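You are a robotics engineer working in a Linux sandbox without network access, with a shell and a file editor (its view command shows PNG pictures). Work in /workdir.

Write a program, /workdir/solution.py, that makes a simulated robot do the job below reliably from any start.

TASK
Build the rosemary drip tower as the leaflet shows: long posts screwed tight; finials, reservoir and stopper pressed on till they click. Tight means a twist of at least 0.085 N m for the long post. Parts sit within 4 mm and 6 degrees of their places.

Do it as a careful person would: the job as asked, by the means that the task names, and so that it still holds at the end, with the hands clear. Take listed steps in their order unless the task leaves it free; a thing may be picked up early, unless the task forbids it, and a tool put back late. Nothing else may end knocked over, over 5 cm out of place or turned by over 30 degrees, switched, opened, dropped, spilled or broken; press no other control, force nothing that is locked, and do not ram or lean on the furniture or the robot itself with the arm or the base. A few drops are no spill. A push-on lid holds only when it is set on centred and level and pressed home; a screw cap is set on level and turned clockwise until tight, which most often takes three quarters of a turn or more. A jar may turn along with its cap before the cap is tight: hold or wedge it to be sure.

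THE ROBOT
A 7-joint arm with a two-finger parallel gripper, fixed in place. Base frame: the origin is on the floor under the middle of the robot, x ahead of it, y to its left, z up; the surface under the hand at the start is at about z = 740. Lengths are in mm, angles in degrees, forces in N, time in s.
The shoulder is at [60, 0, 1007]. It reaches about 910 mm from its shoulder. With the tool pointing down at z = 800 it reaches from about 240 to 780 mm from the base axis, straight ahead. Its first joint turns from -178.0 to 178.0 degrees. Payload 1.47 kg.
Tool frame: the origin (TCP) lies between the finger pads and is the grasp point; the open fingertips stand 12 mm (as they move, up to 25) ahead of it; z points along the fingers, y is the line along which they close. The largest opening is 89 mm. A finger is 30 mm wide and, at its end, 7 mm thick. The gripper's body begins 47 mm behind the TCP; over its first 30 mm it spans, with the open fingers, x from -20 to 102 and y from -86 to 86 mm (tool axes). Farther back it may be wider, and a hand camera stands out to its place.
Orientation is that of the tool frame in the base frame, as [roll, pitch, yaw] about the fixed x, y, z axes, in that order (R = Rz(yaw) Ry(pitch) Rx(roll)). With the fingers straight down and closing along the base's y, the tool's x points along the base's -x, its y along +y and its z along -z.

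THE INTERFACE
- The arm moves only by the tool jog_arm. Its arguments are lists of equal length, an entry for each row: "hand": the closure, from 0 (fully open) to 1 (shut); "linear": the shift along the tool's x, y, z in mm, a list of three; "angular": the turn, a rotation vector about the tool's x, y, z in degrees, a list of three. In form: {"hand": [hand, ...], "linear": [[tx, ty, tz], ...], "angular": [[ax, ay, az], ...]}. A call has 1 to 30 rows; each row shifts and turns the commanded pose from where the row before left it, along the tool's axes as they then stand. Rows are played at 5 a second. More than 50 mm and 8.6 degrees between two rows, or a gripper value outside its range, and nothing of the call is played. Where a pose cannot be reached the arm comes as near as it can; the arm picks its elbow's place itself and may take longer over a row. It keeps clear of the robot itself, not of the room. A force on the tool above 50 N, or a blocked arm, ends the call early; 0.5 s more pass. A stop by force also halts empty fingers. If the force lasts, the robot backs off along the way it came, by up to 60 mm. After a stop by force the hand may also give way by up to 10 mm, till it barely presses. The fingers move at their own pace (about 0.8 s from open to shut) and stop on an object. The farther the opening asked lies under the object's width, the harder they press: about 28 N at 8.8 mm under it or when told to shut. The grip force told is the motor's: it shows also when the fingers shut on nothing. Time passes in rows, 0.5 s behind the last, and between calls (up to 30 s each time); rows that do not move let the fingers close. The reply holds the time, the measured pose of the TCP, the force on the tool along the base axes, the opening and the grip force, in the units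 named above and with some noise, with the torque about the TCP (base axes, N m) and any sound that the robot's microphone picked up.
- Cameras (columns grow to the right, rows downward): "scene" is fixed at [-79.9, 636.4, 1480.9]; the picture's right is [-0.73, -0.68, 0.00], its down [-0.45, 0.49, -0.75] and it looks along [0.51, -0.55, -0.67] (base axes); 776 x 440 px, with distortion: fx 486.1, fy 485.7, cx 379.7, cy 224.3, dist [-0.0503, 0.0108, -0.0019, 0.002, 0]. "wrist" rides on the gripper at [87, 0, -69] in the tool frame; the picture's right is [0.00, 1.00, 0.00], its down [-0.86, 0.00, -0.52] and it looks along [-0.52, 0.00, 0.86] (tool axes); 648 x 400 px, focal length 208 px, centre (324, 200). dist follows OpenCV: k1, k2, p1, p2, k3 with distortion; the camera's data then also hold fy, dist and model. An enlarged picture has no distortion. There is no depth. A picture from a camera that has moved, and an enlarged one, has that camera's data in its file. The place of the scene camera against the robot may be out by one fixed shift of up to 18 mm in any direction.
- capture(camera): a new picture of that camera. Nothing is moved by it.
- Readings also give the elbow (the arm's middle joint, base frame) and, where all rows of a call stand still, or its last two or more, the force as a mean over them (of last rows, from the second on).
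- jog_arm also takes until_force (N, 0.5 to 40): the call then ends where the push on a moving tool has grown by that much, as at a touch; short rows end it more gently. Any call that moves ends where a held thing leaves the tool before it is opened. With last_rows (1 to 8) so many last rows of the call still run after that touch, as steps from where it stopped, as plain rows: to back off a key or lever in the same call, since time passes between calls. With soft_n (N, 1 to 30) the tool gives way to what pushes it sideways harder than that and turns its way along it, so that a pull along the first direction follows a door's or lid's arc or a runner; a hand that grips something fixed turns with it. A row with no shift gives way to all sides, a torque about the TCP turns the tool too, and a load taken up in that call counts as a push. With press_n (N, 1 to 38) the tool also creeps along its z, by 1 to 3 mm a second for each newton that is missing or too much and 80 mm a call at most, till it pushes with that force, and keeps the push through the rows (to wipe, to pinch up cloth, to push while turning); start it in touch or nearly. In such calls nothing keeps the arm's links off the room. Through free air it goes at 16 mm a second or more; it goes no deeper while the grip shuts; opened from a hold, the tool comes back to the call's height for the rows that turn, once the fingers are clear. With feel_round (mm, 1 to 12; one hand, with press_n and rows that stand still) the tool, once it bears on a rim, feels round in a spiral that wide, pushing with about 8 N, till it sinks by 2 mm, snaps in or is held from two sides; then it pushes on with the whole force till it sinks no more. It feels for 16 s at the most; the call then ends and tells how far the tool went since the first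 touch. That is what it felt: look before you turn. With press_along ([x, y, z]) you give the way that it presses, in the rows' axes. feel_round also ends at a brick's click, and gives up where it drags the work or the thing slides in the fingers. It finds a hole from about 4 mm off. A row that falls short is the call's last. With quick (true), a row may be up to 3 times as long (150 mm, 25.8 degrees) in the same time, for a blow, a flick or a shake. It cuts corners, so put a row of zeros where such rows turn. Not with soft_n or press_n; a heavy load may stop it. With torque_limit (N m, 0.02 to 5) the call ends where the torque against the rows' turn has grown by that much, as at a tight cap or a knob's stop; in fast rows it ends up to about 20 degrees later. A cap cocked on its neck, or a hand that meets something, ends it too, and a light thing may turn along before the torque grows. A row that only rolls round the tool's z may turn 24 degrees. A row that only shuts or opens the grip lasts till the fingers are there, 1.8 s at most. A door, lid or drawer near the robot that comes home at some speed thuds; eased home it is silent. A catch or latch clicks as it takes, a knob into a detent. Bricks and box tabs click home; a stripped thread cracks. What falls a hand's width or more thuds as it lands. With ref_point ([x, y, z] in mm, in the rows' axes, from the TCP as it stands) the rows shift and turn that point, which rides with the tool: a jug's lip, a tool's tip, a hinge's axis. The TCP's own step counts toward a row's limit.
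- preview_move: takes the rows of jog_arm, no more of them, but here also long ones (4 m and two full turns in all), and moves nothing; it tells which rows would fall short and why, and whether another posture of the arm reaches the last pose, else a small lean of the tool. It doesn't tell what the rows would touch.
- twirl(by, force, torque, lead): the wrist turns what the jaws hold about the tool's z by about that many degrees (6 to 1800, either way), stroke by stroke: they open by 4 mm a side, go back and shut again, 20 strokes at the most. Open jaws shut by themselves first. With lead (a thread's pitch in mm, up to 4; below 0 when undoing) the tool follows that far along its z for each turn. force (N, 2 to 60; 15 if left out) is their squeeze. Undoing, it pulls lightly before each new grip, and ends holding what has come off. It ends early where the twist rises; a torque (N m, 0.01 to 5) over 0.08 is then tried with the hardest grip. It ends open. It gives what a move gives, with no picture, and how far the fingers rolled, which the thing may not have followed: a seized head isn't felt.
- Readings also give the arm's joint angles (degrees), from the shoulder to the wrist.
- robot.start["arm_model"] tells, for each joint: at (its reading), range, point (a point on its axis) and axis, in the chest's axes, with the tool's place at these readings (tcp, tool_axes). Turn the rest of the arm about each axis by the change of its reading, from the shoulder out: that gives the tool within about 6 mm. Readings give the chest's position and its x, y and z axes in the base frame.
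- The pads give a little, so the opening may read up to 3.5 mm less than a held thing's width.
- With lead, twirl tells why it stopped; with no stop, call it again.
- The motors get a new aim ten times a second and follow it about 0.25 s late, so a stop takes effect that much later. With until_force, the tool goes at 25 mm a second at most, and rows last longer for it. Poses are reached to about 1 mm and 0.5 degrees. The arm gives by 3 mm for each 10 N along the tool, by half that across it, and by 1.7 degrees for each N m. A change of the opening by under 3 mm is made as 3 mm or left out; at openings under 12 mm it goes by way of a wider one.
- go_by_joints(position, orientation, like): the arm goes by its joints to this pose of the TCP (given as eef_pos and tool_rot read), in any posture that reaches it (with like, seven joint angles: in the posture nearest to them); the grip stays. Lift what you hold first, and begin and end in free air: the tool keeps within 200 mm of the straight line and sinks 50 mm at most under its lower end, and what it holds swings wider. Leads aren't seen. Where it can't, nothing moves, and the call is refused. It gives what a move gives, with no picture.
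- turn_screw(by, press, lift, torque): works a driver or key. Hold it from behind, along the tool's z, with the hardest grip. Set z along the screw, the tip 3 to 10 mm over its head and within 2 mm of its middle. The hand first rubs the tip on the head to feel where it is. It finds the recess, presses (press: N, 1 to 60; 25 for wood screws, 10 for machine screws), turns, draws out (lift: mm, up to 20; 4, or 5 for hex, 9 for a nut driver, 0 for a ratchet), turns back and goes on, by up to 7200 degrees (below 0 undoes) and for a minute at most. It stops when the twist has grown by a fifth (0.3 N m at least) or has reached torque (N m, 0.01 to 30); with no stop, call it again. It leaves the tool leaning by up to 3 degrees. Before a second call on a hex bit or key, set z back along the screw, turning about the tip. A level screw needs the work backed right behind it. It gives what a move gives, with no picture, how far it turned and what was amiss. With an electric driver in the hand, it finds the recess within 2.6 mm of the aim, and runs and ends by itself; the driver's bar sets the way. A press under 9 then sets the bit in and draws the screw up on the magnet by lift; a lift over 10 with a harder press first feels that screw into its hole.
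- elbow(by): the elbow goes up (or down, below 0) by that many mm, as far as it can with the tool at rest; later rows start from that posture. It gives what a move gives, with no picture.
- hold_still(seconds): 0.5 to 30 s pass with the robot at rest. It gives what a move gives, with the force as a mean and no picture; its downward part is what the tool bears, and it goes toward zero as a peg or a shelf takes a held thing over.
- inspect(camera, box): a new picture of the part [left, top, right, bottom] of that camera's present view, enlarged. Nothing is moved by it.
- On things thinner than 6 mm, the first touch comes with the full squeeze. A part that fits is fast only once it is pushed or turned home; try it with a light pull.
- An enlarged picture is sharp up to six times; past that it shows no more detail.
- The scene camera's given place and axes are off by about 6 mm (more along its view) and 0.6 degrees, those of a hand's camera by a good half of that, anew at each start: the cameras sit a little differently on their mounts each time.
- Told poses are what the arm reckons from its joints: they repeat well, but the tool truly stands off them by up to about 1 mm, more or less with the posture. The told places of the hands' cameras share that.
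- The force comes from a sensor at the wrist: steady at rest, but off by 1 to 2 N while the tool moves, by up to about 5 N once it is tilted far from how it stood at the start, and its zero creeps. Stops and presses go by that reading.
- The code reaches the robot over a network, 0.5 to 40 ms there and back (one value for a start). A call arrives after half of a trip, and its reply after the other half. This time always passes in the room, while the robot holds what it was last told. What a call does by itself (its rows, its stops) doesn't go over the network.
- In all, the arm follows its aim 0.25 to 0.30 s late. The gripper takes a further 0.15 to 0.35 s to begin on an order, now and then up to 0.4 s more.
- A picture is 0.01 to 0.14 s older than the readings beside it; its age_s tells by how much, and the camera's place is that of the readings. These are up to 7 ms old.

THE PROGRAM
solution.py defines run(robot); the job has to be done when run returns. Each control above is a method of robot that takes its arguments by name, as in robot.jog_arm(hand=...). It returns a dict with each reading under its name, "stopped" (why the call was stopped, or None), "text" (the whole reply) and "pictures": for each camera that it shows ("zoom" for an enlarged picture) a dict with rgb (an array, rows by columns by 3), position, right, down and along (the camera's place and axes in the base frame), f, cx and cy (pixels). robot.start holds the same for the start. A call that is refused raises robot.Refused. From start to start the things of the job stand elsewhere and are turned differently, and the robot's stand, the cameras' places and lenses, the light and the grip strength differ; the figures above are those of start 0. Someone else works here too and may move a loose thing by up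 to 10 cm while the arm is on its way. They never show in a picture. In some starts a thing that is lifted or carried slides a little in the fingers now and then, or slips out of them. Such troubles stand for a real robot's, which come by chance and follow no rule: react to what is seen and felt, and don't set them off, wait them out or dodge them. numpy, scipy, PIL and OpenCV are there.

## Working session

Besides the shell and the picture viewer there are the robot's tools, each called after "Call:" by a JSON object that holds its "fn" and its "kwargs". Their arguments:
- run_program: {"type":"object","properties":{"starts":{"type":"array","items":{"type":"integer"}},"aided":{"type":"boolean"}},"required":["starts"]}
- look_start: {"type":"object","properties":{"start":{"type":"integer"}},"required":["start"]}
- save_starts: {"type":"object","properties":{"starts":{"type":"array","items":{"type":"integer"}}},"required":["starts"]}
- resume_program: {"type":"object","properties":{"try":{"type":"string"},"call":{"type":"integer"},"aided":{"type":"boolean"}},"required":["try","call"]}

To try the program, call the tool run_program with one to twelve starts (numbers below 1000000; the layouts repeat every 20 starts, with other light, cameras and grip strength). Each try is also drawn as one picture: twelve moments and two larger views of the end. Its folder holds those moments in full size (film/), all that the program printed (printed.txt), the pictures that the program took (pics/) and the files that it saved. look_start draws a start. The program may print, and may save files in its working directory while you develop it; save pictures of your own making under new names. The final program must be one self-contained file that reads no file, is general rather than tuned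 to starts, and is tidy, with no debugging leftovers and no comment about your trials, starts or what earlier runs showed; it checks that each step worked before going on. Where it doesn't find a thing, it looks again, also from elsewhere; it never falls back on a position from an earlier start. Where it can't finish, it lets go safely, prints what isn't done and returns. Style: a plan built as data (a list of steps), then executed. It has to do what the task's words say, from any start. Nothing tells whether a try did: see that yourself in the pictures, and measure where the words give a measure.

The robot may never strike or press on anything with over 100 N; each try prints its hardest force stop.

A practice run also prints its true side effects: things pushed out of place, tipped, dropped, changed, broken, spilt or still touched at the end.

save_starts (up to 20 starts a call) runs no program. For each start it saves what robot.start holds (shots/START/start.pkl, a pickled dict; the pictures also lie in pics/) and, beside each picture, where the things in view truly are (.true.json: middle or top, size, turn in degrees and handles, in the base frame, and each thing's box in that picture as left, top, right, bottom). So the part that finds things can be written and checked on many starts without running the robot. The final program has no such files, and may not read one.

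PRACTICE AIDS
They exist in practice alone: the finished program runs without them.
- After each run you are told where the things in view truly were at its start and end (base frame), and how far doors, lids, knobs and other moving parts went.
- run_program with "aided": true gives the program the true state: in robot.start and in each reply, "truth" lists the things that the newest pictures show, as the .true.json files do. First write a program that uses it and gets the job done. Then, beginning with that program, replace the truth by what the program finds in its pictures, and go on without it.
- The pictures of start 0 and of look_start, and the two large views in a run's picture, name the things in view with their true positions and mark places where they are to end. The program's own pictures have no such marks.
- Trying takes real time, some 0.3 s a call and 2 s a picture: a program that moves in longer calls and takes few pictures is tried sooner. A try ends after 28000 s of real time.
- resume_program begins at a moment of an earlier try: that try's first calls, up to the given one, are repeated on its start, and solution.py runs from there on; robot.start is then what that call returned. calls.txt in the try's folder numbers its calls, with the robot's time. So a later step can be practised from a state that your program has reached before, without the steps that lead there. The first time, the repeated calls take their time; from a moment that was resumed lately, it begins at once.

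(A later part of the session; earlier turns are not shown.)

```bash
cd /workdir; wc -l src/*.py; cat src/a_geometry.py src/b_kit.py
```

```text
  242 src/a_geometry.py
  175 src/b_kit.py
  303 src/c_vision.py
  149 src/d_arm.py
  339 src/e_room.py
  272 src/f_eyes.py
  340 src/g_work.py
   36 src/h_plan.py
 1856 total
"""Builds the rosemary drip tower from its leaflet.

Every part is a solid of revolution of known profile.  The wrist camera finds parts and seats by
fitting these profiles to the edges in its pictures, a planner picks grips and paths that keep the
hand and the arm clear of everything else, and each step is checked by feel and by sight.
Lengths are in mm, angles in degrees, forces in N; poses are 4 x 4 matrices in the base frame.
"""
import time
from copy import copy
from dataclasses import dataclass, replace
from functools import cached_property
from itertools import product

import cv2
import numpy as np
from scipy.spatial.transform import Rotation

# ---------------------------------------------------------------- geometry

FAR = 25.0   # gaps wider than this aren't measured


def frame(position=(0, 0, 0), rotation=np.eye(3)):
    pose = np.eye(4)
    pose[:3, :3], pose[:3, 3] = rotation, position
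    return pose


def turn(vector):
    return Rotation.from_rotvec(vector, degrees=True).as_matrix()


def turn_vector(rotation):
    return Rotation.from_matrix(rotation[:3, :3]).as_rotvec(degrees=True)


def spin(angle):
    return frame(rotation=turn([0, 0, angle]))


def nudge(x):
    """The pose given by a shift and a rotation vector."""
    return frame(x[:3], turn(x[3:6]))


def displaced(pose, x):
    """The pose shifted and turned about its own origin, along the axes of its parent frame."""
    return frame(pose[:3, 3] + x[:3], turn(x[3:6]) @ pose[:3, :3])


def difference(pose, other):
    """The displacement that takes the other pose to this one."""
    return np.r_[(pose - other)[:3, 3], turn_vector(pose @ inverse(other))]


def raised(pose, height):
    return frame([0, 0, height]) @ pose


def inverse(pose):
    return np.linalg.inv(pose)


def apply(pose, points):
    return np.asarray(points, float) @ pose[:3, :3].T + pose[:3, 3]


def bearing(vector):
    return np.degrees(np.arctan2(vector[1], vector[0]))


def apart(a, b):
    """The level distance between two poses."""
    return np.linalg.norm(a[:2, 3] - b[:2, 3])


def tilt(pose):
    return np.degrees(np.arccos(np.clip(pose[2, 2], -1, 1)))


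def circle(radius, height, count):
    t = np.linspace(0, 2 * np.pi, count, endpoint=False)
    return np.c_[radius * np.cos(t), radius * np.sin(t), np.full(count, float(height))]


def grid(radius, step):
    """Level shifts that fill a square."""
    ticks = np.arange(-int(radius / step), int(radius / step) + 1) * step
    return np.stack(np.meshgrid(ticks, ticks, [0.0]), -1).reshape(-1, 3)


def cube(radius, step):
    """Shifts that fill a cube."""
    ticks = np.arange(-int(radius / step), int(radius / step) + 1) * step
    return np.stack(np.meshgrid(ticks, ticks, ticks), -1).reshape(-1, 3)


class Lathe:
    """A solid of revolution about an upright axis; its profile lists (radius, height) anticlockwise."""

    def __init__(self, profile, at=(0, 0), opaque=True):
        self.profile = np.array(profile, float)
        self.at = np.array([at[0], at[1], 0.0])
        self.opaque = opaque
        self.radius = self.profile[:, 0].max()
        self.low, self.high = self.profile[:, 1].min(), self.profile[:, 1].max()
        self.steps = np.diff(self.profile, axis=0)
        self.lengths = np.linalg.norm(self.steps, axis=1)
        self.normals = self.steps[:, ::-1] * [1, -1] / self.lengths[:, None]

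    @cached_property
    def section(self):
        """The cut through the axis as a mask, ten cells to the mm, a little shrunk."""
        outline = np.vstack([self.profile, self.profile[::-1] * [-1, 1]]) + [self.radius + 1, 1 - self.low]
        mask = np.zeros((int((self.high - self.low) * 10) + 22, int(self.radius * 20) + 22), np.uint8)
        cv2.fillPoly(mask, [np.round(outline * 10).astype(np.int32)], 1)
        return cv2.erode(mask, np.ones((5, 5), np.uint8))

    @cached_property
    def balance(self):
        """The height of the centre of mass."""
        weights = self.section @ np.abs(np.arange(self.section.shape[1]) / 10 - self.radius - 1)
        return weights @ (np.arange(len(weights)) / 10 + self.low - 1) / weights.sum()

    def outer_radii(self, heights):
        rows = self.section[((heights + 1 - self.low) * 10).astype(int)]
        return self.radius + 1.2 - rows.argmax(1) / 10

    def resting_tilts(self):
        """The tilts of the axis at which the solid can rest on a level top, least first."""
        outline = np.vstack([self.profile, self.profile * [-1, 1]]) - [0, self.balance]
        hull = cv2.convexHull(outline.astype(np.float32))[:, 0]
        sides = [(a, b, (b - a) / np.linalg.norm(b - a)) for a, b in zip(hull, np.roll(hull, -1, axis=0))]
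        return sorted({round(abs(bearing(along))) for a, b, along in sides
                       if a @ along < -1 and b @ along > 1 and np.linalg.norm(b - a) > 6})

    def moved(self, pose):
        """The same solid, still upright, at the place to which the pose takes it."""
        other = copy(self)
        other.at, other.section = apply(pose, self.at), self.section
        return other

    def hides(self, points, eye):
        """Which points lie behind this solid as seen from the eye."""
        hidden = np.zeros(len(points), bool)
        if not self.opaque:
            return hidden
        p, d = points - self.at, eye - points
        a = np.maximum((d[:, :2] ** 2).sum(1), 1e-9)
        middle = -(p[:, :2] * d[:, :2]).sum(1) / a
        half = np.sqrt(np.maximum(middle ** 2 - ((p[:, :2] ** 2).sum(1) - self.radius ** 2) / a, 0))
        ends = (np.array([[self.low], [self.high]]) - p[:, 2]) / np.where(np.abs(d[:, 2]) < 1e-6, 1e-6, d[:, 2])
        first = np.maximum(np.maximum(middle - half, ends.min(0)), 0)
        last = np.minimum(np.minimum(middle + half, ends.max(0)), 1)
        k = last > first
        if not k.any():
            return hidden
        t = first[k, None] + (last - first)[k, None] * np.linspace(0.02, 0.98, 40)
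        q = p[k, None] + t[..., None] * d[k, None]
        rows = ((q[..., 2] + 1 - self.low) * 10 + 0.5).astype(int)
        columns = ((np.hypot(q[..., 0], q[..., 1]) + self.radius + 1) * 10 + 0.5).astype(int)
        hidden[k] = self.section[rows, columns].any(1)
        return hidden

    def edges(self, eye, spacing):
        """Points and tangents of the creases and of the outline as seen from the eye."""
        eye = eye - self.at
        far, toward = np.hypot(*eye[:2]), np.arctan2(eye[1], eye[0])
        points, tangents = [np.zeros((0, 3))], [np.zeros((0, 3))]
        for (r, h), *sides in zip(self.profile[1:], self.normals, self.normals[1:]):
            t = np.linspace(0, 2 * np.pi, max(10, int(2 * np.pi * r / spacing)), endpoint=False)
            one, other = (n[0] * (far * np.cos(t) - r) + n[1] * (eye[2] - h) > 0 for n in sides)
            t = toward + t[one | other if sides[0] @ sides[1] < 0.8 else one ^ other]
            points.append(np.stack([r * np.cos(t), r * np.sin(t), h + 0 * t], 1))
            tangents.append(np.stack([-np.sin(t), np.cos(t), 0 * t], 1))
        for (r, h), n, step, length in zip(self.profile, self.normals, self.steps, self.lengths):
            grazing = n[0] * r - n[1] * (eye[2] - h)
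            if n[0] < 0.1 or abs(grazing) >= n[0] * far:
                continue
            count = max(1, round(length / spacing))
            along = [r, h] + (np.arange(count)[:, None] + 0.5) / count * step
            for t in toward + np.arccos(grazing / (n[0] * far)) * np.array([1, -1]):
                plane = np.array([[np.cos(t), np.sin(t), 0], [0, 0, 1]])
                points.append(along @ plane)
                tangents.append(np.tile(step @ plane / length, (count, 1)))
        return np.vstack(points) + self.at, np.vstack(tangents)

    def surface(self):
        rings = []
        for start, step, length in zip(self.profile, self.steps, self.lengths):
            for s in np.linspace(0, 1, int(length / 6) + 1, endpoint=False):
                r, h = start + s * step
                rings.append(circle(r, h, int(r * 1.2) + 8))
        return np.vstack(rings) + self.at


class Block:
    """A box along the axes of its frame, with its edges along z rounded."""

    def __init__(self, x, y, z, rounding=0.0):
        self.low, self.high = np.sort(np.array([x, y, z], float), axis=1).T
        self.rounding = rounding

    @cached_property
    def corners(self):
        return np.stack(np.meshgrid(*zip(self.low, self.high)), -1).reshape(-1, 3)

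    def hides(self, points, eye):
        d = eye - points
        ends = (np.array([self.low + 0.2, self.high - 0.2])[:, None] - points) / np.where(np.abs(d) < 1e-6, 1e-6, d)
        return np.maximum(ends.min(0).max(1), 0) < np.minimum(ends.max(0).min(1), 1)

    def edges(self, eye, spacing):
        """The rim of the top face."""
        corners = self.corners[[1, 3, 7, 5, 1]]
        points, tangents = [], []
        for a, b in zip(corners, corners[1:]):
            count = int(np.linalg.norm(b - a) / spacing) + 1
            points.append(np.linspace(a, b, count, endpoint=False))
            tangents.append(np.tile((b - a) / np.linalg.norm(b - a), (count, 1)))
        return np.vstack(points), np.vstack(tangents)

    def surface(self):
        ticks = [np.linspace(a, b, int((b - a) / 12) + 2) for a, b in zip(self.low, self.high)]
        return np.stack(np.meshgrid(*ticks), -1).reshape(-1, 3)


def block_distance(blocks, points):
    """The least distance between any of the blocks and any of the points."""
    low, high = np.array([b.low for b in blocks]), np.array([b.high for b in blocks])
    points = points[((points > low.min(0) - FAR) & (points < high.max(0) + FAR)).all(1)]
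    rounding = np.array([b.rounding for b in blocks])
    out = np.abs(points[:, None] - (low + high) / 2) - (high - low) / 2
    level = np.hypot(*np.maximum(np.moveaxis(out[..., :2], 2, 0) + rounding, 0)) - rounding
    return np.hypot(np.maximum(level, 0), np.maximum(out[..., 2], 0)).min(initial=FAR)


def segment_distance(a, b, points):
    along = np.clip((points - a) @ (b - a) / ((b - a) @ (b - a)), 0, 1)
    return np.linalg.norm(points - a - along[:, None] * (b - a), axis=1).min(initial=1000)


# ---------------------------------------------------------------- the kit

TABLE_TOP = 740.0
TABLE_HALF = np.array([600.0, 350.0])
POST_SPOTS = [54 * np.array([np.cos(a), np.sin(a)]) for a in np.radians([90, 210, 330])]

# Colours as (blueness, greenness, lightness) against the table, in log units, and their spread.
SLATE = (-0.25, -0.02, -0.2), (0.12, 0.05, 0.4)
WALNUT = (-0.85, -0.04, -0.25), (0.25, 0.06, 0.45)
COPPER = (-0.95, -0.04, 0.35), (0.35, 0.07, 0.5)
BRASS = (-1.1, 0.17, 0.0), (0.45, 0.11, 0.7)
BLACK = (-0.55, 0.0, -0.8), (0.4, 0.07, 0.5)
STEEL = (-0.38, -0.02, 0.55), (0.22, 0.05, 0.5)
GLASS = (-0.27, 0.03, 0.4), (0.15, 0.05, 0.5)
GREEN = (-0.55, 0.45, -0.1), (0.3, 0.17, 0.6)
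AMBER = (-1.4, 0.02, 0.1), (0.45, 0.1, 0.6)
PAPER = (-0.4, 0.0, 0.5), (0.18, 0.06, 0.6)


@dataclass(eq=False)
class Kind:
    """A kind of part, with its foot at the origin and its axis along z."""
    name: str
    solids: list
    colour: tuple
    patch: np.ndarray       # points that show this colour
    width: float = 0.0      # across the grip
    tips: float = 0.0       # the height of the fingertips in the grip
    offset: float = 0.0     # from the axis to the middle of the grip
    symmetry: int = 0       # the turn after which it looks the same; 0 if it is round
    crown: float = 0.0      # the opening at which the fingertips bear on its top
    rights: int = 0         # a tilt from which it rights itself when it is let go
    perforated: tuple = ()  # heights at which small holes tell its foot from its top

    @cached_property
    def surface(self):
        return np.vstack([solid.surface() for solid in self.solids])

    @cached_property
    def hull(self):
        return Block((-self.radius, self.radius), (-self.radius, self.radius), (0, self.height), self.radius)

    @cached_property
    def rests(self):
        """The poses in which it can rest on the table, the most upright first."""
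        return [self.on_table(angle) for angle in self.solids[0].resting_tilts() if not (self.symmetry and angle)]

    @cached_property
    def stances(self):
        """The poses in which it may be let go on the table, the most upright first."""
        return sorted(self.rests + [self.on_table(self.rights)] * bool(self.rights), key=tilt)

    def on_table(self, angle):
        return raised(self.tilted(angle), TABLE_TOP - apply(self.tilted(angle), self.surface)[:, 2].min())

    def tilted(self, angle):
        """Its pose with its middle at the origin and its axis tilted toward x."""
        return nudge([0, 0, 0, 0, angle, 0]) @ frame([0, 0, -self.height / 2])

    @cached_property
    def attitudes(self):
        """Poses with its middle at the origin and its axis pointing every way."""
        step = 15 if self.size < 4 * self.radius else 7.5
        return [spin(a) @ self.tilted(t) for t in np.arange(0, 91 if self.symmetry else 181, step)
                for a in np.linspace(0, 360, int(360 / step * np.sin(np.radians(t))) + 1, endpoint=False)]

    @property
    def size(self):
        """The radius of the ball that holds it."""
        return np.hypot(self.radius, self.height / 2)

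    @property
    def grain(self):
        """The width of a pixel in which its shape still shows."""
        return min(self.size / 22, self.radius / 6)

    @property
    def radius(self):
        return self.solids[0].radius

    @property
    def height(self):
        return self.solids[0].high


def post_profile(body, pin):
    return [(0, 0), (7.9, 0), (7.9, body), (4, body), (4, body + pin - 2), (2.55, body + pin), (0, body + pin)]


def axis_points(low, high):
    return np.linspace([0, 0, low], [0, 0, high], 8)


BASE = Kind("tower base",
            [Lathe([(0, 0), (82.9, 0), (82.9, 21), (82, 22.2), (29.9, 22.2), (29.9, 19.2), (0, 19.2)])]
            + [Lathe([(4, 22.2), (4, 33.5), (3, 35.2), (0, 35.2)], at) for at in POST_SPOTS],
            SLATE, np.vstack([circle(72, 22, 16), circle(40, 22, 8)]), symmetry=120)
SHELF = Kind("ring shelf",
             [Lathe([(25.27, 5), (25.27, 0), (68.05, 0), (68.05, 10), (25.27, 10), (25.27, 5)])]
             + [Lathe([(5.4, 10), (4.36, 10), (4.36, 9)], at, opaque=False) for at in POST_SPOTS],
             WALNUT, np.vstack([circle(63, 10, 16), circle(32, 10, 8)]),
             width=47, tips=1.5, offset=44.5, symmetry=120, crown=60)
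LONG_POST = Kind("long post", [Lathe(post_profile(105, 24))], BRASS, axis_points(35, 100), width=15.8, tips=72)
SHORT_POST = Kind("short post", [Lathe(post_profile(70, 20))], BLACK, axis_points(30, 55), width=15.8, tips=42)
DISH = Kind("drip dish",
            [Lathe([(0, 0), (27.5, 0), (29.07, 1.6), (29.07, 15.1), (26.06, 15.1), (26.06, 4), (0, 4)])],
            COPPER, circle(18, 10, 8), width=58.1, tips=7, crown=48)
CARAFE = Kind("carafe",
              [Lathe([(0, 0), (22.2, 0), (24.8, 3.7), (24.8, 41), (18.15, 56.5), (18.15, 66.5), (14.9, 66.5),
                      (14.9, 56), (21, 42), (21, 4), (0, 4)])],
              GLASS, circle(16, 25, 8), width=36.3, tips=56.5, crown=26)
CUP = Kind("infusion cup",
           [Lathe([(0, 0), (21.55, 0), (24.54, 4), (24.54, 34.2), (29.05, 34.2), (29.05, 40), (24.54, 40),
                   (24.54, 60.1), (21.4, 60.1), (21.4, 4), (0, 4)])],
           ((-0.7, 0.1, 0.4), (0.4, 0.1, 0.6)), circle(27, 40, 12), width=49.1, tips=44, crown=39)
FILTER = Kind("steel filter",
              [Lathe([(0, 0), (18, 0), (20.65, 3), (20.65, 42.1), (24.56, 42.1), (24.56, 52), (18.4, 52),
                      (17.4, 50.85), (17.4, 4), (0, 4)])],
              STEEL, circle(21.5, 52, 8), width=49.1, tips=44, crown=36)
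POD = Kind("rosemary pod", [Lathe([(0, 0), (14.5, 0), (16.47, 2.5), (16.47, 55.3), (15, 58), (0, 58)])],
           GREEN, circle(10, 50, 8), width=32.9, tips=50.5, perforated=(8, 11, 14, 17))
LID = Kind("spreader lid", [Lathe([(0, 9), (17.3, 9), (17.3, 0), (23.55, 0), (23.55, 17), (0, 17)])],
           STEEL, circle(17, 17, 8), width=47.1, tips=4)
FINIAL = Kind("finial",
              [Lathe([(0, 0), (8.9, 0)] + [(8.9 * np.cos(a), 12 + 10.3 * np.sin(a))
                                           for a in np.radians(np.arange(0, 90, 15))] + [(0, 22.3)])],
              BRASS, circle(5, 12, 8), width=17.8, tips=3, rights=25)
VALVE = Kind("drip valve",
             [Lathe([(0, 0), (22.4, 0), (24.6, 4), (24.6, 11.1), (29.07, 11.1), (29.07, 15.1), (12, 15.1),
                     (12, 19.1), (13.4, 19.1), (13.4, 28.1), (12, 28.1), (12, 31.1), (5, 31.1), (5, 40.2),
                     (3.65, 42.1), (0, 42.1)])],
             ((-0.42, -0.02, 0.4), (0.28, 0.05, 0.6)), circle(24, 15, 8), width=26.8, tips=18.5, rights=48)
RESERVOIR = Kind("reservoir",
                 [Lathe([(0, 11), (5.3, 11), (5.3, 1), (6.15, 0), (18.9, 0), (18.9, 16), (28.1, 24), (28.1, 54),
                         (13.8, 64), (13.8, 76.2), (10, 76.2), (10, 62), (0, 62)])],
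                 AMBER, np.vstack([circle(20, 42, 8), axis_points(45, 70)]), width=56.2, tips=33, crown=16)
STOPPER = Kind("stopper",
               [Lathe([(0, 0), (7.55, 0), (9.6, 3.4), (9.6, 11.4), (14.45, 11.4), (14.45, 23.4), (11.5, 25.2),
                       (6.5, 26.8), (0, 27.5)])],
               WALNUT, circle(9, 22, 8), width=28.9, tips=13.5)
LEAFLET = Kind("leaflet", [Block((-210, 210), (0, 297), (-3, 0))], PAPER,
               np.vstack([np.linspace([-200, 6, 0], [200, 6, 0], 20), np.linspace([-203, 6, 0], [-203, 200, 0], 8),
                          np.linspace([203, 6, 0], [203, 200, 0], 8)]))
RACK = Kind("rack", [Block((-82, 82), (-54, 54), (0, 30))], WALNUT, np.zeros((1, 3)))
LEAFLET_SLOPE = 60.0
RACK_FLOOR = 6.0


@dataclass(eq=False)
class Thing:
    kind: Kind
    pose: np.ndarray
    fitted: bool = False    # whether it is part of the tower
    strayed: bool = False   # whether it has left the place where it was laid out

    @property
    def middle(self):
        return apply(self.pose, [0, 0, self.kind.height / 2])

    @property
    def points(self):
        return apply(self.pose, self.kind.surface)

    @property
    def shape(self):
        return self.kind.solids, self.pose

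    def level_distance(self, places):
        """How far places lie outside its outline as seen from above."""
        outline = cv2.convexHull(self.points[:, :2].astype(np.float32))[:, 0]
        sides = np.roll(outline, -1, axis=0) - outline
        normals = sides[:, ::-1] * [1, -1] / (np.linalg.norm(sides, axis=1, keepdims=True) + 1e-9)
        return (places[:, :2] @ normals.T - (outline * normals).sum(1)).max(1)
```

```bash
cd /workdir; cat src/c_vision.py
```

```text
# ---------------------------------------------------------------- pictures

ORIENTATIONS = 12


class Picture:
    """An undistorted picture.  `told` is the camera's pose as given, `pose` that with its mount corrected."""

    def __init__(self, data, mount=np.eye(4)):
        axes = Rotation.from_matrix(np.c_[data["right"], data["down"], data["along"]]).as_matrix()
        self.told = frame(data["position"], axes)
        self.pose = self.told @ mount
        self.rgb = np.asarray(data["rgb"])
        self.f, self.centre = data["f"], np.array([data["cx"], data["cy"]]) - 0.5
        self.size = np.array(self.rgb.shape[1::-1])
        self.open = np.pad(np.ones(self.size[::-1] - 6, np.uint8), 3)

    def cover(self, blocks, pose):
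        """Leaves out the pixels that these blocks take up."""
        for block in blocks:
            corners = self.pixels(apply(inverse(self.pose) @ pose, block.corners))
            cv2.fillConvexPoly(self.open, cv2.convexHull(corners.astype(np.int32)), 0)

    def coarse(self, point, grain):
        """A smaller copy in which a pixel at the point is about this wide."""
        shrink = max(1, round(grain * self.f / np.linalg.norm(point - self.pose[:3, 3])))
        width, height = self.size // shrink
        rgb = cv2.resize(self.rgb[:height * shrink, :width * shrink], (width, height), interpolation=cv2.INTER_AREA)
        (right, down, along, position), (cx, cy) = self.pose[:3].T, (self.centre + 0.5) / shrink
        return Picture(dict(rgb=rgb, position=position, right=right, down=down, along=along,
                            f=self.f / shrink, cx=cx, cy=cy))

    @cached_property
    def tone(self):
        return cv2.GaussianBlur(np.sqrt(self.rgb.astype(np.float32) + 4), (0, 0), 0.8)

    @cached_property
    def colour(self):
        """Blueness, greenness and lightness against the table, which is the bluest thing in view."""
        r, g, b = np.moveaxis(np.log(cv2.blur(self.rgb.astype(np.float32), (3, 3)) + 6), 2, 0)
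        colour = np.dstack([b - r, g - (r + b) / 2, (r + g + b) / 3])
        some = colour[::4, ::4].reshape(-1, 3)
        return colour - np.median(some[some[:, 0] > np.percentile(some[:, 0], 92) - 0.15], axis=0)

    @cached_property
    def response(self):
        """How clear an edge each pixel shows, for each of the orientations."""
        gx, gy = (cv2.Sobel(self.tone, cv2.CV_32F, *d) / 8 for d in ((1, 0), (0, 1)))
        xx, xy, yy = (cv2.GaussianBlur((a * b).sum(2), (0, 0), 0.7) for a, b in ((gx, gx), (gx, gy), (gy, gy)))
        floor = 0.012 + 4 * np.median(xx + yy)
        maps = []
        for a in np.arange(ORIENTATIONS) * np.pi / ORIENTATIONS:
            across = xx * np.cos(a) ** 2 + xy * np.sin(2 * a) + yy * np.sin(a) ** 2
            maps.append((255 * np.maximum(across, 0) / (across + 4 * (xx + yy - across) + floor)).astype(np.uint8))
        return np.array(maps)

    def pixels(self, points):
        """Where points of the camera's frame show."""
        return self.centre + self.f * points[..., :2] / np.maximum(points[..., 2:], 1)

    def lookup(self, points):
        """Columns and rows of points of the base frame, and which of them are in view."""
        uv = self.pixels(apply(inverse(self.pose), points))
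        column, row = np.moveaxis(np.clip(uv + 0.5, 0, self.size - 1).astype(int), -1, 0)
        return column, row, self.open[row, column] > 0

    def takes_in(self, point, margin):
        local = apply(inverse(self.pose), point)
        return (np.abs(self.pixels(local) - self.size / 2) < self.size / 2 + self.f * margin / max(local[2], 1)).all()

    def trace(self, solids, pose, others=(), spacing=5.0):
        """The visible edge points of a shape, their pixels and normals, and the share that is in view."""
        to_camera = inverse(self.pose) @ pose
        eye = inverse(to_camera)[:3, 3]
        edges = [solid.edges(eye, spacing * max(to_camera[2, 3], 60) / self.f) for solid in solids]
        points, tangents = (np.vstack(part) for part in zip(*edges))
        keep = ~np.any([solid.hides(points, eye) for solid in solids], axis=0)
        points, tangents = points[keep], tangents[keep]
        uv = self.pixels(apply(to_camera, points))
        keep = self.lookup(apply(pose, points))[2]
        for other_solids, other_pose in others:
            relative = inverse(other_pose) @ pose
            for solid in other_solids:
                keep[keep] = ~solid.hides(apply(relative, points[keep]), apply(relative, eye))
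        d = self.pixels(apply(to_camera, points[keep] + 0.05 * tangents[keep])) - uv[keep]
        normals = d[:, ::-1] * [1, -1] / (np.linalg.norm(d, axis=1, keepdims=True) + 1e-9)
        return points[keep], uv[keep], normals, keep.sum() / max(len(keep), 1)

    def nearest_edges(self, uv, normals, reach):
        """The offset along each normal of the likeliest edge, and its strength from 0 to 1."""
        if not len(uv):
            return np.zeros(0), np.zeros(0)
        s = np.arange(-reach - 1.5, reach + 1.6, 0.5)
        lines = [uv[:, None] + s[:, None] * normals[:, None] + k * normals[:, None, ::-1] * [1, -1] for k in (-2, 0, 2)]
        tone = sum(cv2.remap(self.tone, line.astype(np.float32), None, cv2.INTER_LINEAR,
                             borderMode=cv2.BORDER_REPLICATE) for line in lines) / 3
        slope = np.linalg.norm(tone[:, 2:] - tone[:, :-2], axis=2)
        before, here, after = slope[:, :-2], slope[:, 1:-1], slope[:, 2:]
        strength = here ** 2 / (here ** 2 + 0.25 ** 2) * (here > before) * (here >= after)
        best = np.arange(len(uv)), (strength * np.exp(-0.5 * (s[2:-2] / reach) ** 2)).argmax(1)
        fine = (before - after)[best] / np.minimum((before - 2 * here + after)[best], -1e-6)
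        return s[best[1] + 2] + 0.25 * np.clip(fine, -1, 1), strength[best]


def score_of(item):
    """Sorts pairs of a score and a find with the best first."""
    return -item[0]


def colour_match(pictures, kind, pose, shifts):
    """How well the part's colour shows, from 0 to 1, with the part moved by each of the shifts."""
    points = apply(pose, kind.patch) + shifts[:, None]
    total, weight = np.zeros(len(shifts)), 0.3
    for picture in pictures:
        column, row, seen = picture.lookup(points)
        off = (((picture.colour[row, column] - kind.colour[0]) / kind.colour[1]) ** 2).sum(-1)
        tinted = picture.colour[row, column, 0] < -0.12
        total = total + (seen * tinted / (1 + (off / 4) ** 2)).mean(1)
        weight = weight + seen.mean(1)
    return total / weight


def edge_match(pictures, solids, pose, shifts, others=()):
    """How well the shape's edges show, from 0 to 1, with the shape moved by each of the shifts."""
    total, weight = np.zeros(len(shifts)), 0.15
    for picture in pictures:
        points, _, normals, share = picture.trace(solids, pose, others, spacing=4.0)
        if share < 0.1:
            continue
        some = slice(None, None, len(points) // 150 + 1)
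        column, row, seen = picture.lookup(apply(pose, points[some]) + shifts[:, None])
        bins = np.round(np.arctan2(normals[some, 1], normals[some, 0]) * ORIENTATIONS / np.pi).astype(int)
        total += share * (picture.response[bins % ORIENTATIONS, row, column] * seen).mean(1) / 255
        weight = weight + share * seen.mean(1)
    return total / weight


def best_shift(pictures, kind, pose, shifts, others=()):
    """The best score by edges and colour among the shifts of a part, and its pose there."""
    pictures = [p for p in pictures if p.takes_in(pose[:3, 3], 70)]
    scores = edge_match(pictures, kind.solids[:1], pose, shifts, others)
    scores *= np.sqrt(colour_match(pictures, kind, pose, shifts))
    return scores.max(), frame(shifts[scores.argmax()]) @ pose


def fit_edges(layout, spread, reaches=(5, 3, 2, 2)):
    """Fits the unknowns x, which start at zero with the given spread, to the edges in pictures.

    layout(x) lists (picture, camera pose, solids, their pose, what may hide them).
    Returns x and the share of the model's edges that were found.
    """
    spread = np.array(spread, float)
    free = np.flatnonzero(spread)
    x, found = np.zeros(len(spread)), 0.0
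    for reach in reaches:
        matches, strengths = [], []
        for picture, camera, solids, pose, others in layout(x):
            picture.pose = camera
            points, uv, normals, _ = picture.trace(solids, pose, others)
            offsets, strength = picture.nearest_edges(uv, normals, reach)
            matches.append((points, normals, (uv * normals).sum(1) + offsets))
            strengths.append(strength)
        strength = np.concatenate(strengths)
        if len(strength) < 12:
            return x, 0.0

        def misses(at):
            return np.concatenate([(picture.pixels(apply(inverse(camera) @ pose, points)) * normals).sum(1) - goal
                                   for (picture, camera, _, pose, _), (points, normals, goal)
                                   in zip(layout(at), matches)])

        start = misses(x)
        slopes = np.stack([(misses(x + 1e-3 * np.eye(len(x))[i]) - start) / 1e-3 for i in free], 1)
        step = np.zeros(len(free))
        for scale in (1, 1, 0.5, 0.3, 0.25, 0.25):
            weights = strength / (1 + ((start + slopes @ step) / (reach * scale)) ** 2) ** 2 / 4
            step = np.linalg.solve(slopes.T @ (weights[:, None] * slopes) + np.diag(spread[free] ** -2),
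                                   -slopes.T @ (weights * start) - x[free] / spread[free] ** 2)
        x[free] += step
        found = (strength * (np.abs(start + slopes @ step) < 1.2)).mean()
    return x, found


def fit_pose(pictures, solids, pose, spread, others=(), reaches=(5, 3, 2, 2), pivot=None):
    """Refines a pose; the spread is that of its shift and turn in the pivot's frame (level, if none is given)."""
    pivot = frame(pose[:3, 3]) if pivot is None else pivot

    def moved(x):
        return pivot @ nudge(x) @ inverse(pivot) @ pose

    x, found = fit_edges(lambda x: [(p, p.pose, solids, moved(x), others) for p in pictures], spread, reaches)
    return moved(x), found


def best_turn(pictures, kind, pose, span=60):
    """Turns a base or shelf about its axis, by no more than the span, till its studs or holes match."""
    turns = [pose @ spin(a) for a in np.arange(-span, span + 1, 1.0)]
    return max(turns, key=lambda p: edge_match(pictures, kind.solids[1:], p, np.zeros((1, 3)))[0])


def likeliest(pictures, solids, poses, shifts, count):
    """The few of the poses, each moved by its best shift, at which a shape's edges show best."""
    scores = np.array([edge_match(pictures, solids, pose, shifts) for pose in poses])
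    return [frame(shifts[scores[k].argmax()]) @ poses[k] for k in np.argsort(-scores.max(1))[:count]]


def tinted_places(pictures, places):
    """The places above which something other than the table shows."""
    points = places[:, None] + np.vstack([circle(r, TABLE_TOP + h, 3) for r, h in ((3, 10), (18, 12), (10, 35))])
    tinted, views = 0, 0.1
    for picture in pictures:
        column, row, seen = picture.lookup(points)
        tinted, views = tinted + (seen * (picture.colour[row, column, 0] < -0.12)).sum(1), views + seen.sum(1)
    return places[tinted / views > 0.15]


def candidates(pictures, kind, rests, places):
    """Scores and poses, best first, at which a part in one of these resting poses may be."""
    colours = np.array([colour_match(pictures, kind, rest, places) for rest in rests])
    found = []
    while colours.max(initial=0) > 0.25 and len(found) < 50 + 5 * len(rests):
        rest, place = np.unravel_index(colours.argmax(), colours.shape)
        found.append(best_shift(pictures, kind, frame(places[place]) @ rests[rest], grid(14, 2.0)))
        colours[rest, np.abs(places - places[place]).max(1) < 15] = 0
    found = sorted(found, key=score_of)[:12]
    return sorted((best_shift(pictures, kind, pose, grid(3, 0.75)) for _, pose in found), key=score_of)


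def tumbled(pictures, kind, middles, count):
    """Scores and poses, best first, for a part that lies any way round with its middle at one of these places."""
    centre = middles.mean(0)
    pictures = [p.coarse(centre, kind.grain) for p in pictures]
    poses = [frame(centre) @ attitude for attitude in kind.attitudes]
    colours = np.array([colour_match(pictures, kind, pose, middles - centre) for pose in poses])
    found = [best_shift(pictures, kind, pose, middles[likely] - centre)
             for pose, likely in zip(poses, colours > 0.55 * colours.max()) if likely.any()]
    poses = [fit_pose(pictures, kind.solids[:1], pose, [3, 3, 3, 5, 5, 5], (), (3, 2, 2),
                      frame(Thing(kind, pose).middle))[0] for _, pose in sorted(found, key=score_of)[:3 * count]]
    return sorted((best_shift(pictures, kind, pose, np.zeros((1, 3))) for pose in poses), key=score_of)[:count]


def perched(pictures, kind, middles):
    """Scores and poses, best first, for a part that lies any way round wherever its colour shows."""
    colours = colour_match(pictures, replace(kind, patch=cube(1, 1) * kind.radius / 2.5), frame(), middles)
    found, least = [], max(0.25, 0.5 * colours.max(initial=0))
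    for _ in range(5):
        if colours.max(initial=0) > least:
            near = np.linalg.norm(middles - middles[colours.argmax()], axis=1) < kind.size + 12
            likely = np.argsort(-colours * near)[:min(2500, (near & (colours > 0.5 * least)).sum())]
            found += tumbled(pictures, kind, middles[likely], 1)
            colours[near] = 0
    return sorted(found, key=score_of)


def right_way_up(pictures, kind, pose):
    """The pose, or that with the ends swapped, whichever has the holes where the pictures show a pattern."""
    def pattern(guess):
        points = np.vstack([circle(kind.radius + 0.1, h, 60) for h in kind.perforated])
        looks = [(p, *p.lookup(apply(guess, points[~kind.solids[0].hides(points, apply(inverse(guess), p.pose[:3, 3]))])))
                 for p in pictures]
        return np.mean(np.concatenate([p.response[:, row, column].max(0) * seen for p, column, row, seen in looks]))

    return max(pose, pose @ nudge([0, 0, kind.height, 180, 0, 0]), key=pattern)


def find_table(scene):
    """The table's frame (x along it, y away from the robot), from its blue top in the fixed camera."""
    floor = grid(1500, 5.0) + [0, 0, TABLE_TOP]
    d = floor - scene["position"]
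    xy = np.c_[d @ scene["right"], d @ scene["down"]] / np.maximum(d @ scene["along"], 1)[:, None]
    k, r2 = scene.get("dist", [0, 0]), np.minimum((xy ** 2).sum(1, keepdims=True), 2)
    uv = [scene["cx"], scene["cy"]] + scene["f"] * xy * (1 + k[0] * r2 + k[1] * r2 ** 2)
    side = round(len(floor) ** 0.5)
    r, g, b = np.moveaxis(cv2.remap(cv2.blur(np.asarray(scene["rgb"], np.float32), (3, 3)),
                                    uv.reshape(side, side, 2).astype(np.float32), None, cv2.INTER_LINEAR), 2, 0)
    blueness = np.log((b + 6) / (r + 6)) * (g > r) * (b > 50)
    blue = (blueness > 0.5 * np.percentile(blueness, 97)).astype(np.uint8)
    _, labels, stats, _ = cv2.connectedComponentsWithStats(cv2.morphologyEx(blue, cv2.MORPH_OPEN, np.ones((5, 5))))
    large = 1 + np.flatnonzero(stats[1:, cv2.CC_STAT_AREA] > 0.1 * stats[1:, cv2.CC_STAT_AREA].max())
    centre, size, angle = cv2.minAreaRect(floor[np.isin(labels, large).ravel(), :2].astype(np.float32))
    table = frame([*centre, TABLE_TOP]) @ spin(angle + 90 * (size[0] < size[1]))
    return table if table[:2, 1] @ table[:2, 3] > 0 else table @ spin(180)


def find_leaflet(pictures, table):
    """The pose of the leaflet, which leans back on the far half of the table."""
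    shifts = (grid(200, 8.0) * [1, 0.6, 0] + [0, 110, 0]) @ table[:3, :3].T
    border = np.vstack([np.linspace([-210, -14, 0], [210, -14, 0], 20), [[-225, 20, 0], [225, 20, 0]] * 4])
    best = []
    for angle in np.arange(-21, 22, 3.0):
        foot = table @ spin(angle)
        pose = foot @ nudge([0, 0, 3.5, LEAFLET_SLOPE, 0, 0])
        score = colour_match(pictures, LEAFLET, pose, shifts)
        likely = np.flatnonzero(score > 0.7 * score.max())
        looks = [(p, *p.lookup(apply(foot, border) + shifts[likely, None])) for p in pictures]
        bare = sum((seen * (p.colour[row, column, 0] > -0.15)).mean(1) for p, column, row, seen in looks)
        score = score[likely] * bare / (0.3 + sum(seen.mean(1) for *_, seen in looks))
        if len(likely):
            best.append((score.max(), frame(shifts[likely[score.argmax()]]) @ pose))
    pose = max(best, key=lambda item: item[0])[1]
    return fit_pose(pictures, LEAFLET.solids, pose, [8, 8, 0, 0, 0, 2], reaches=(8, 5, 3))[0]
```

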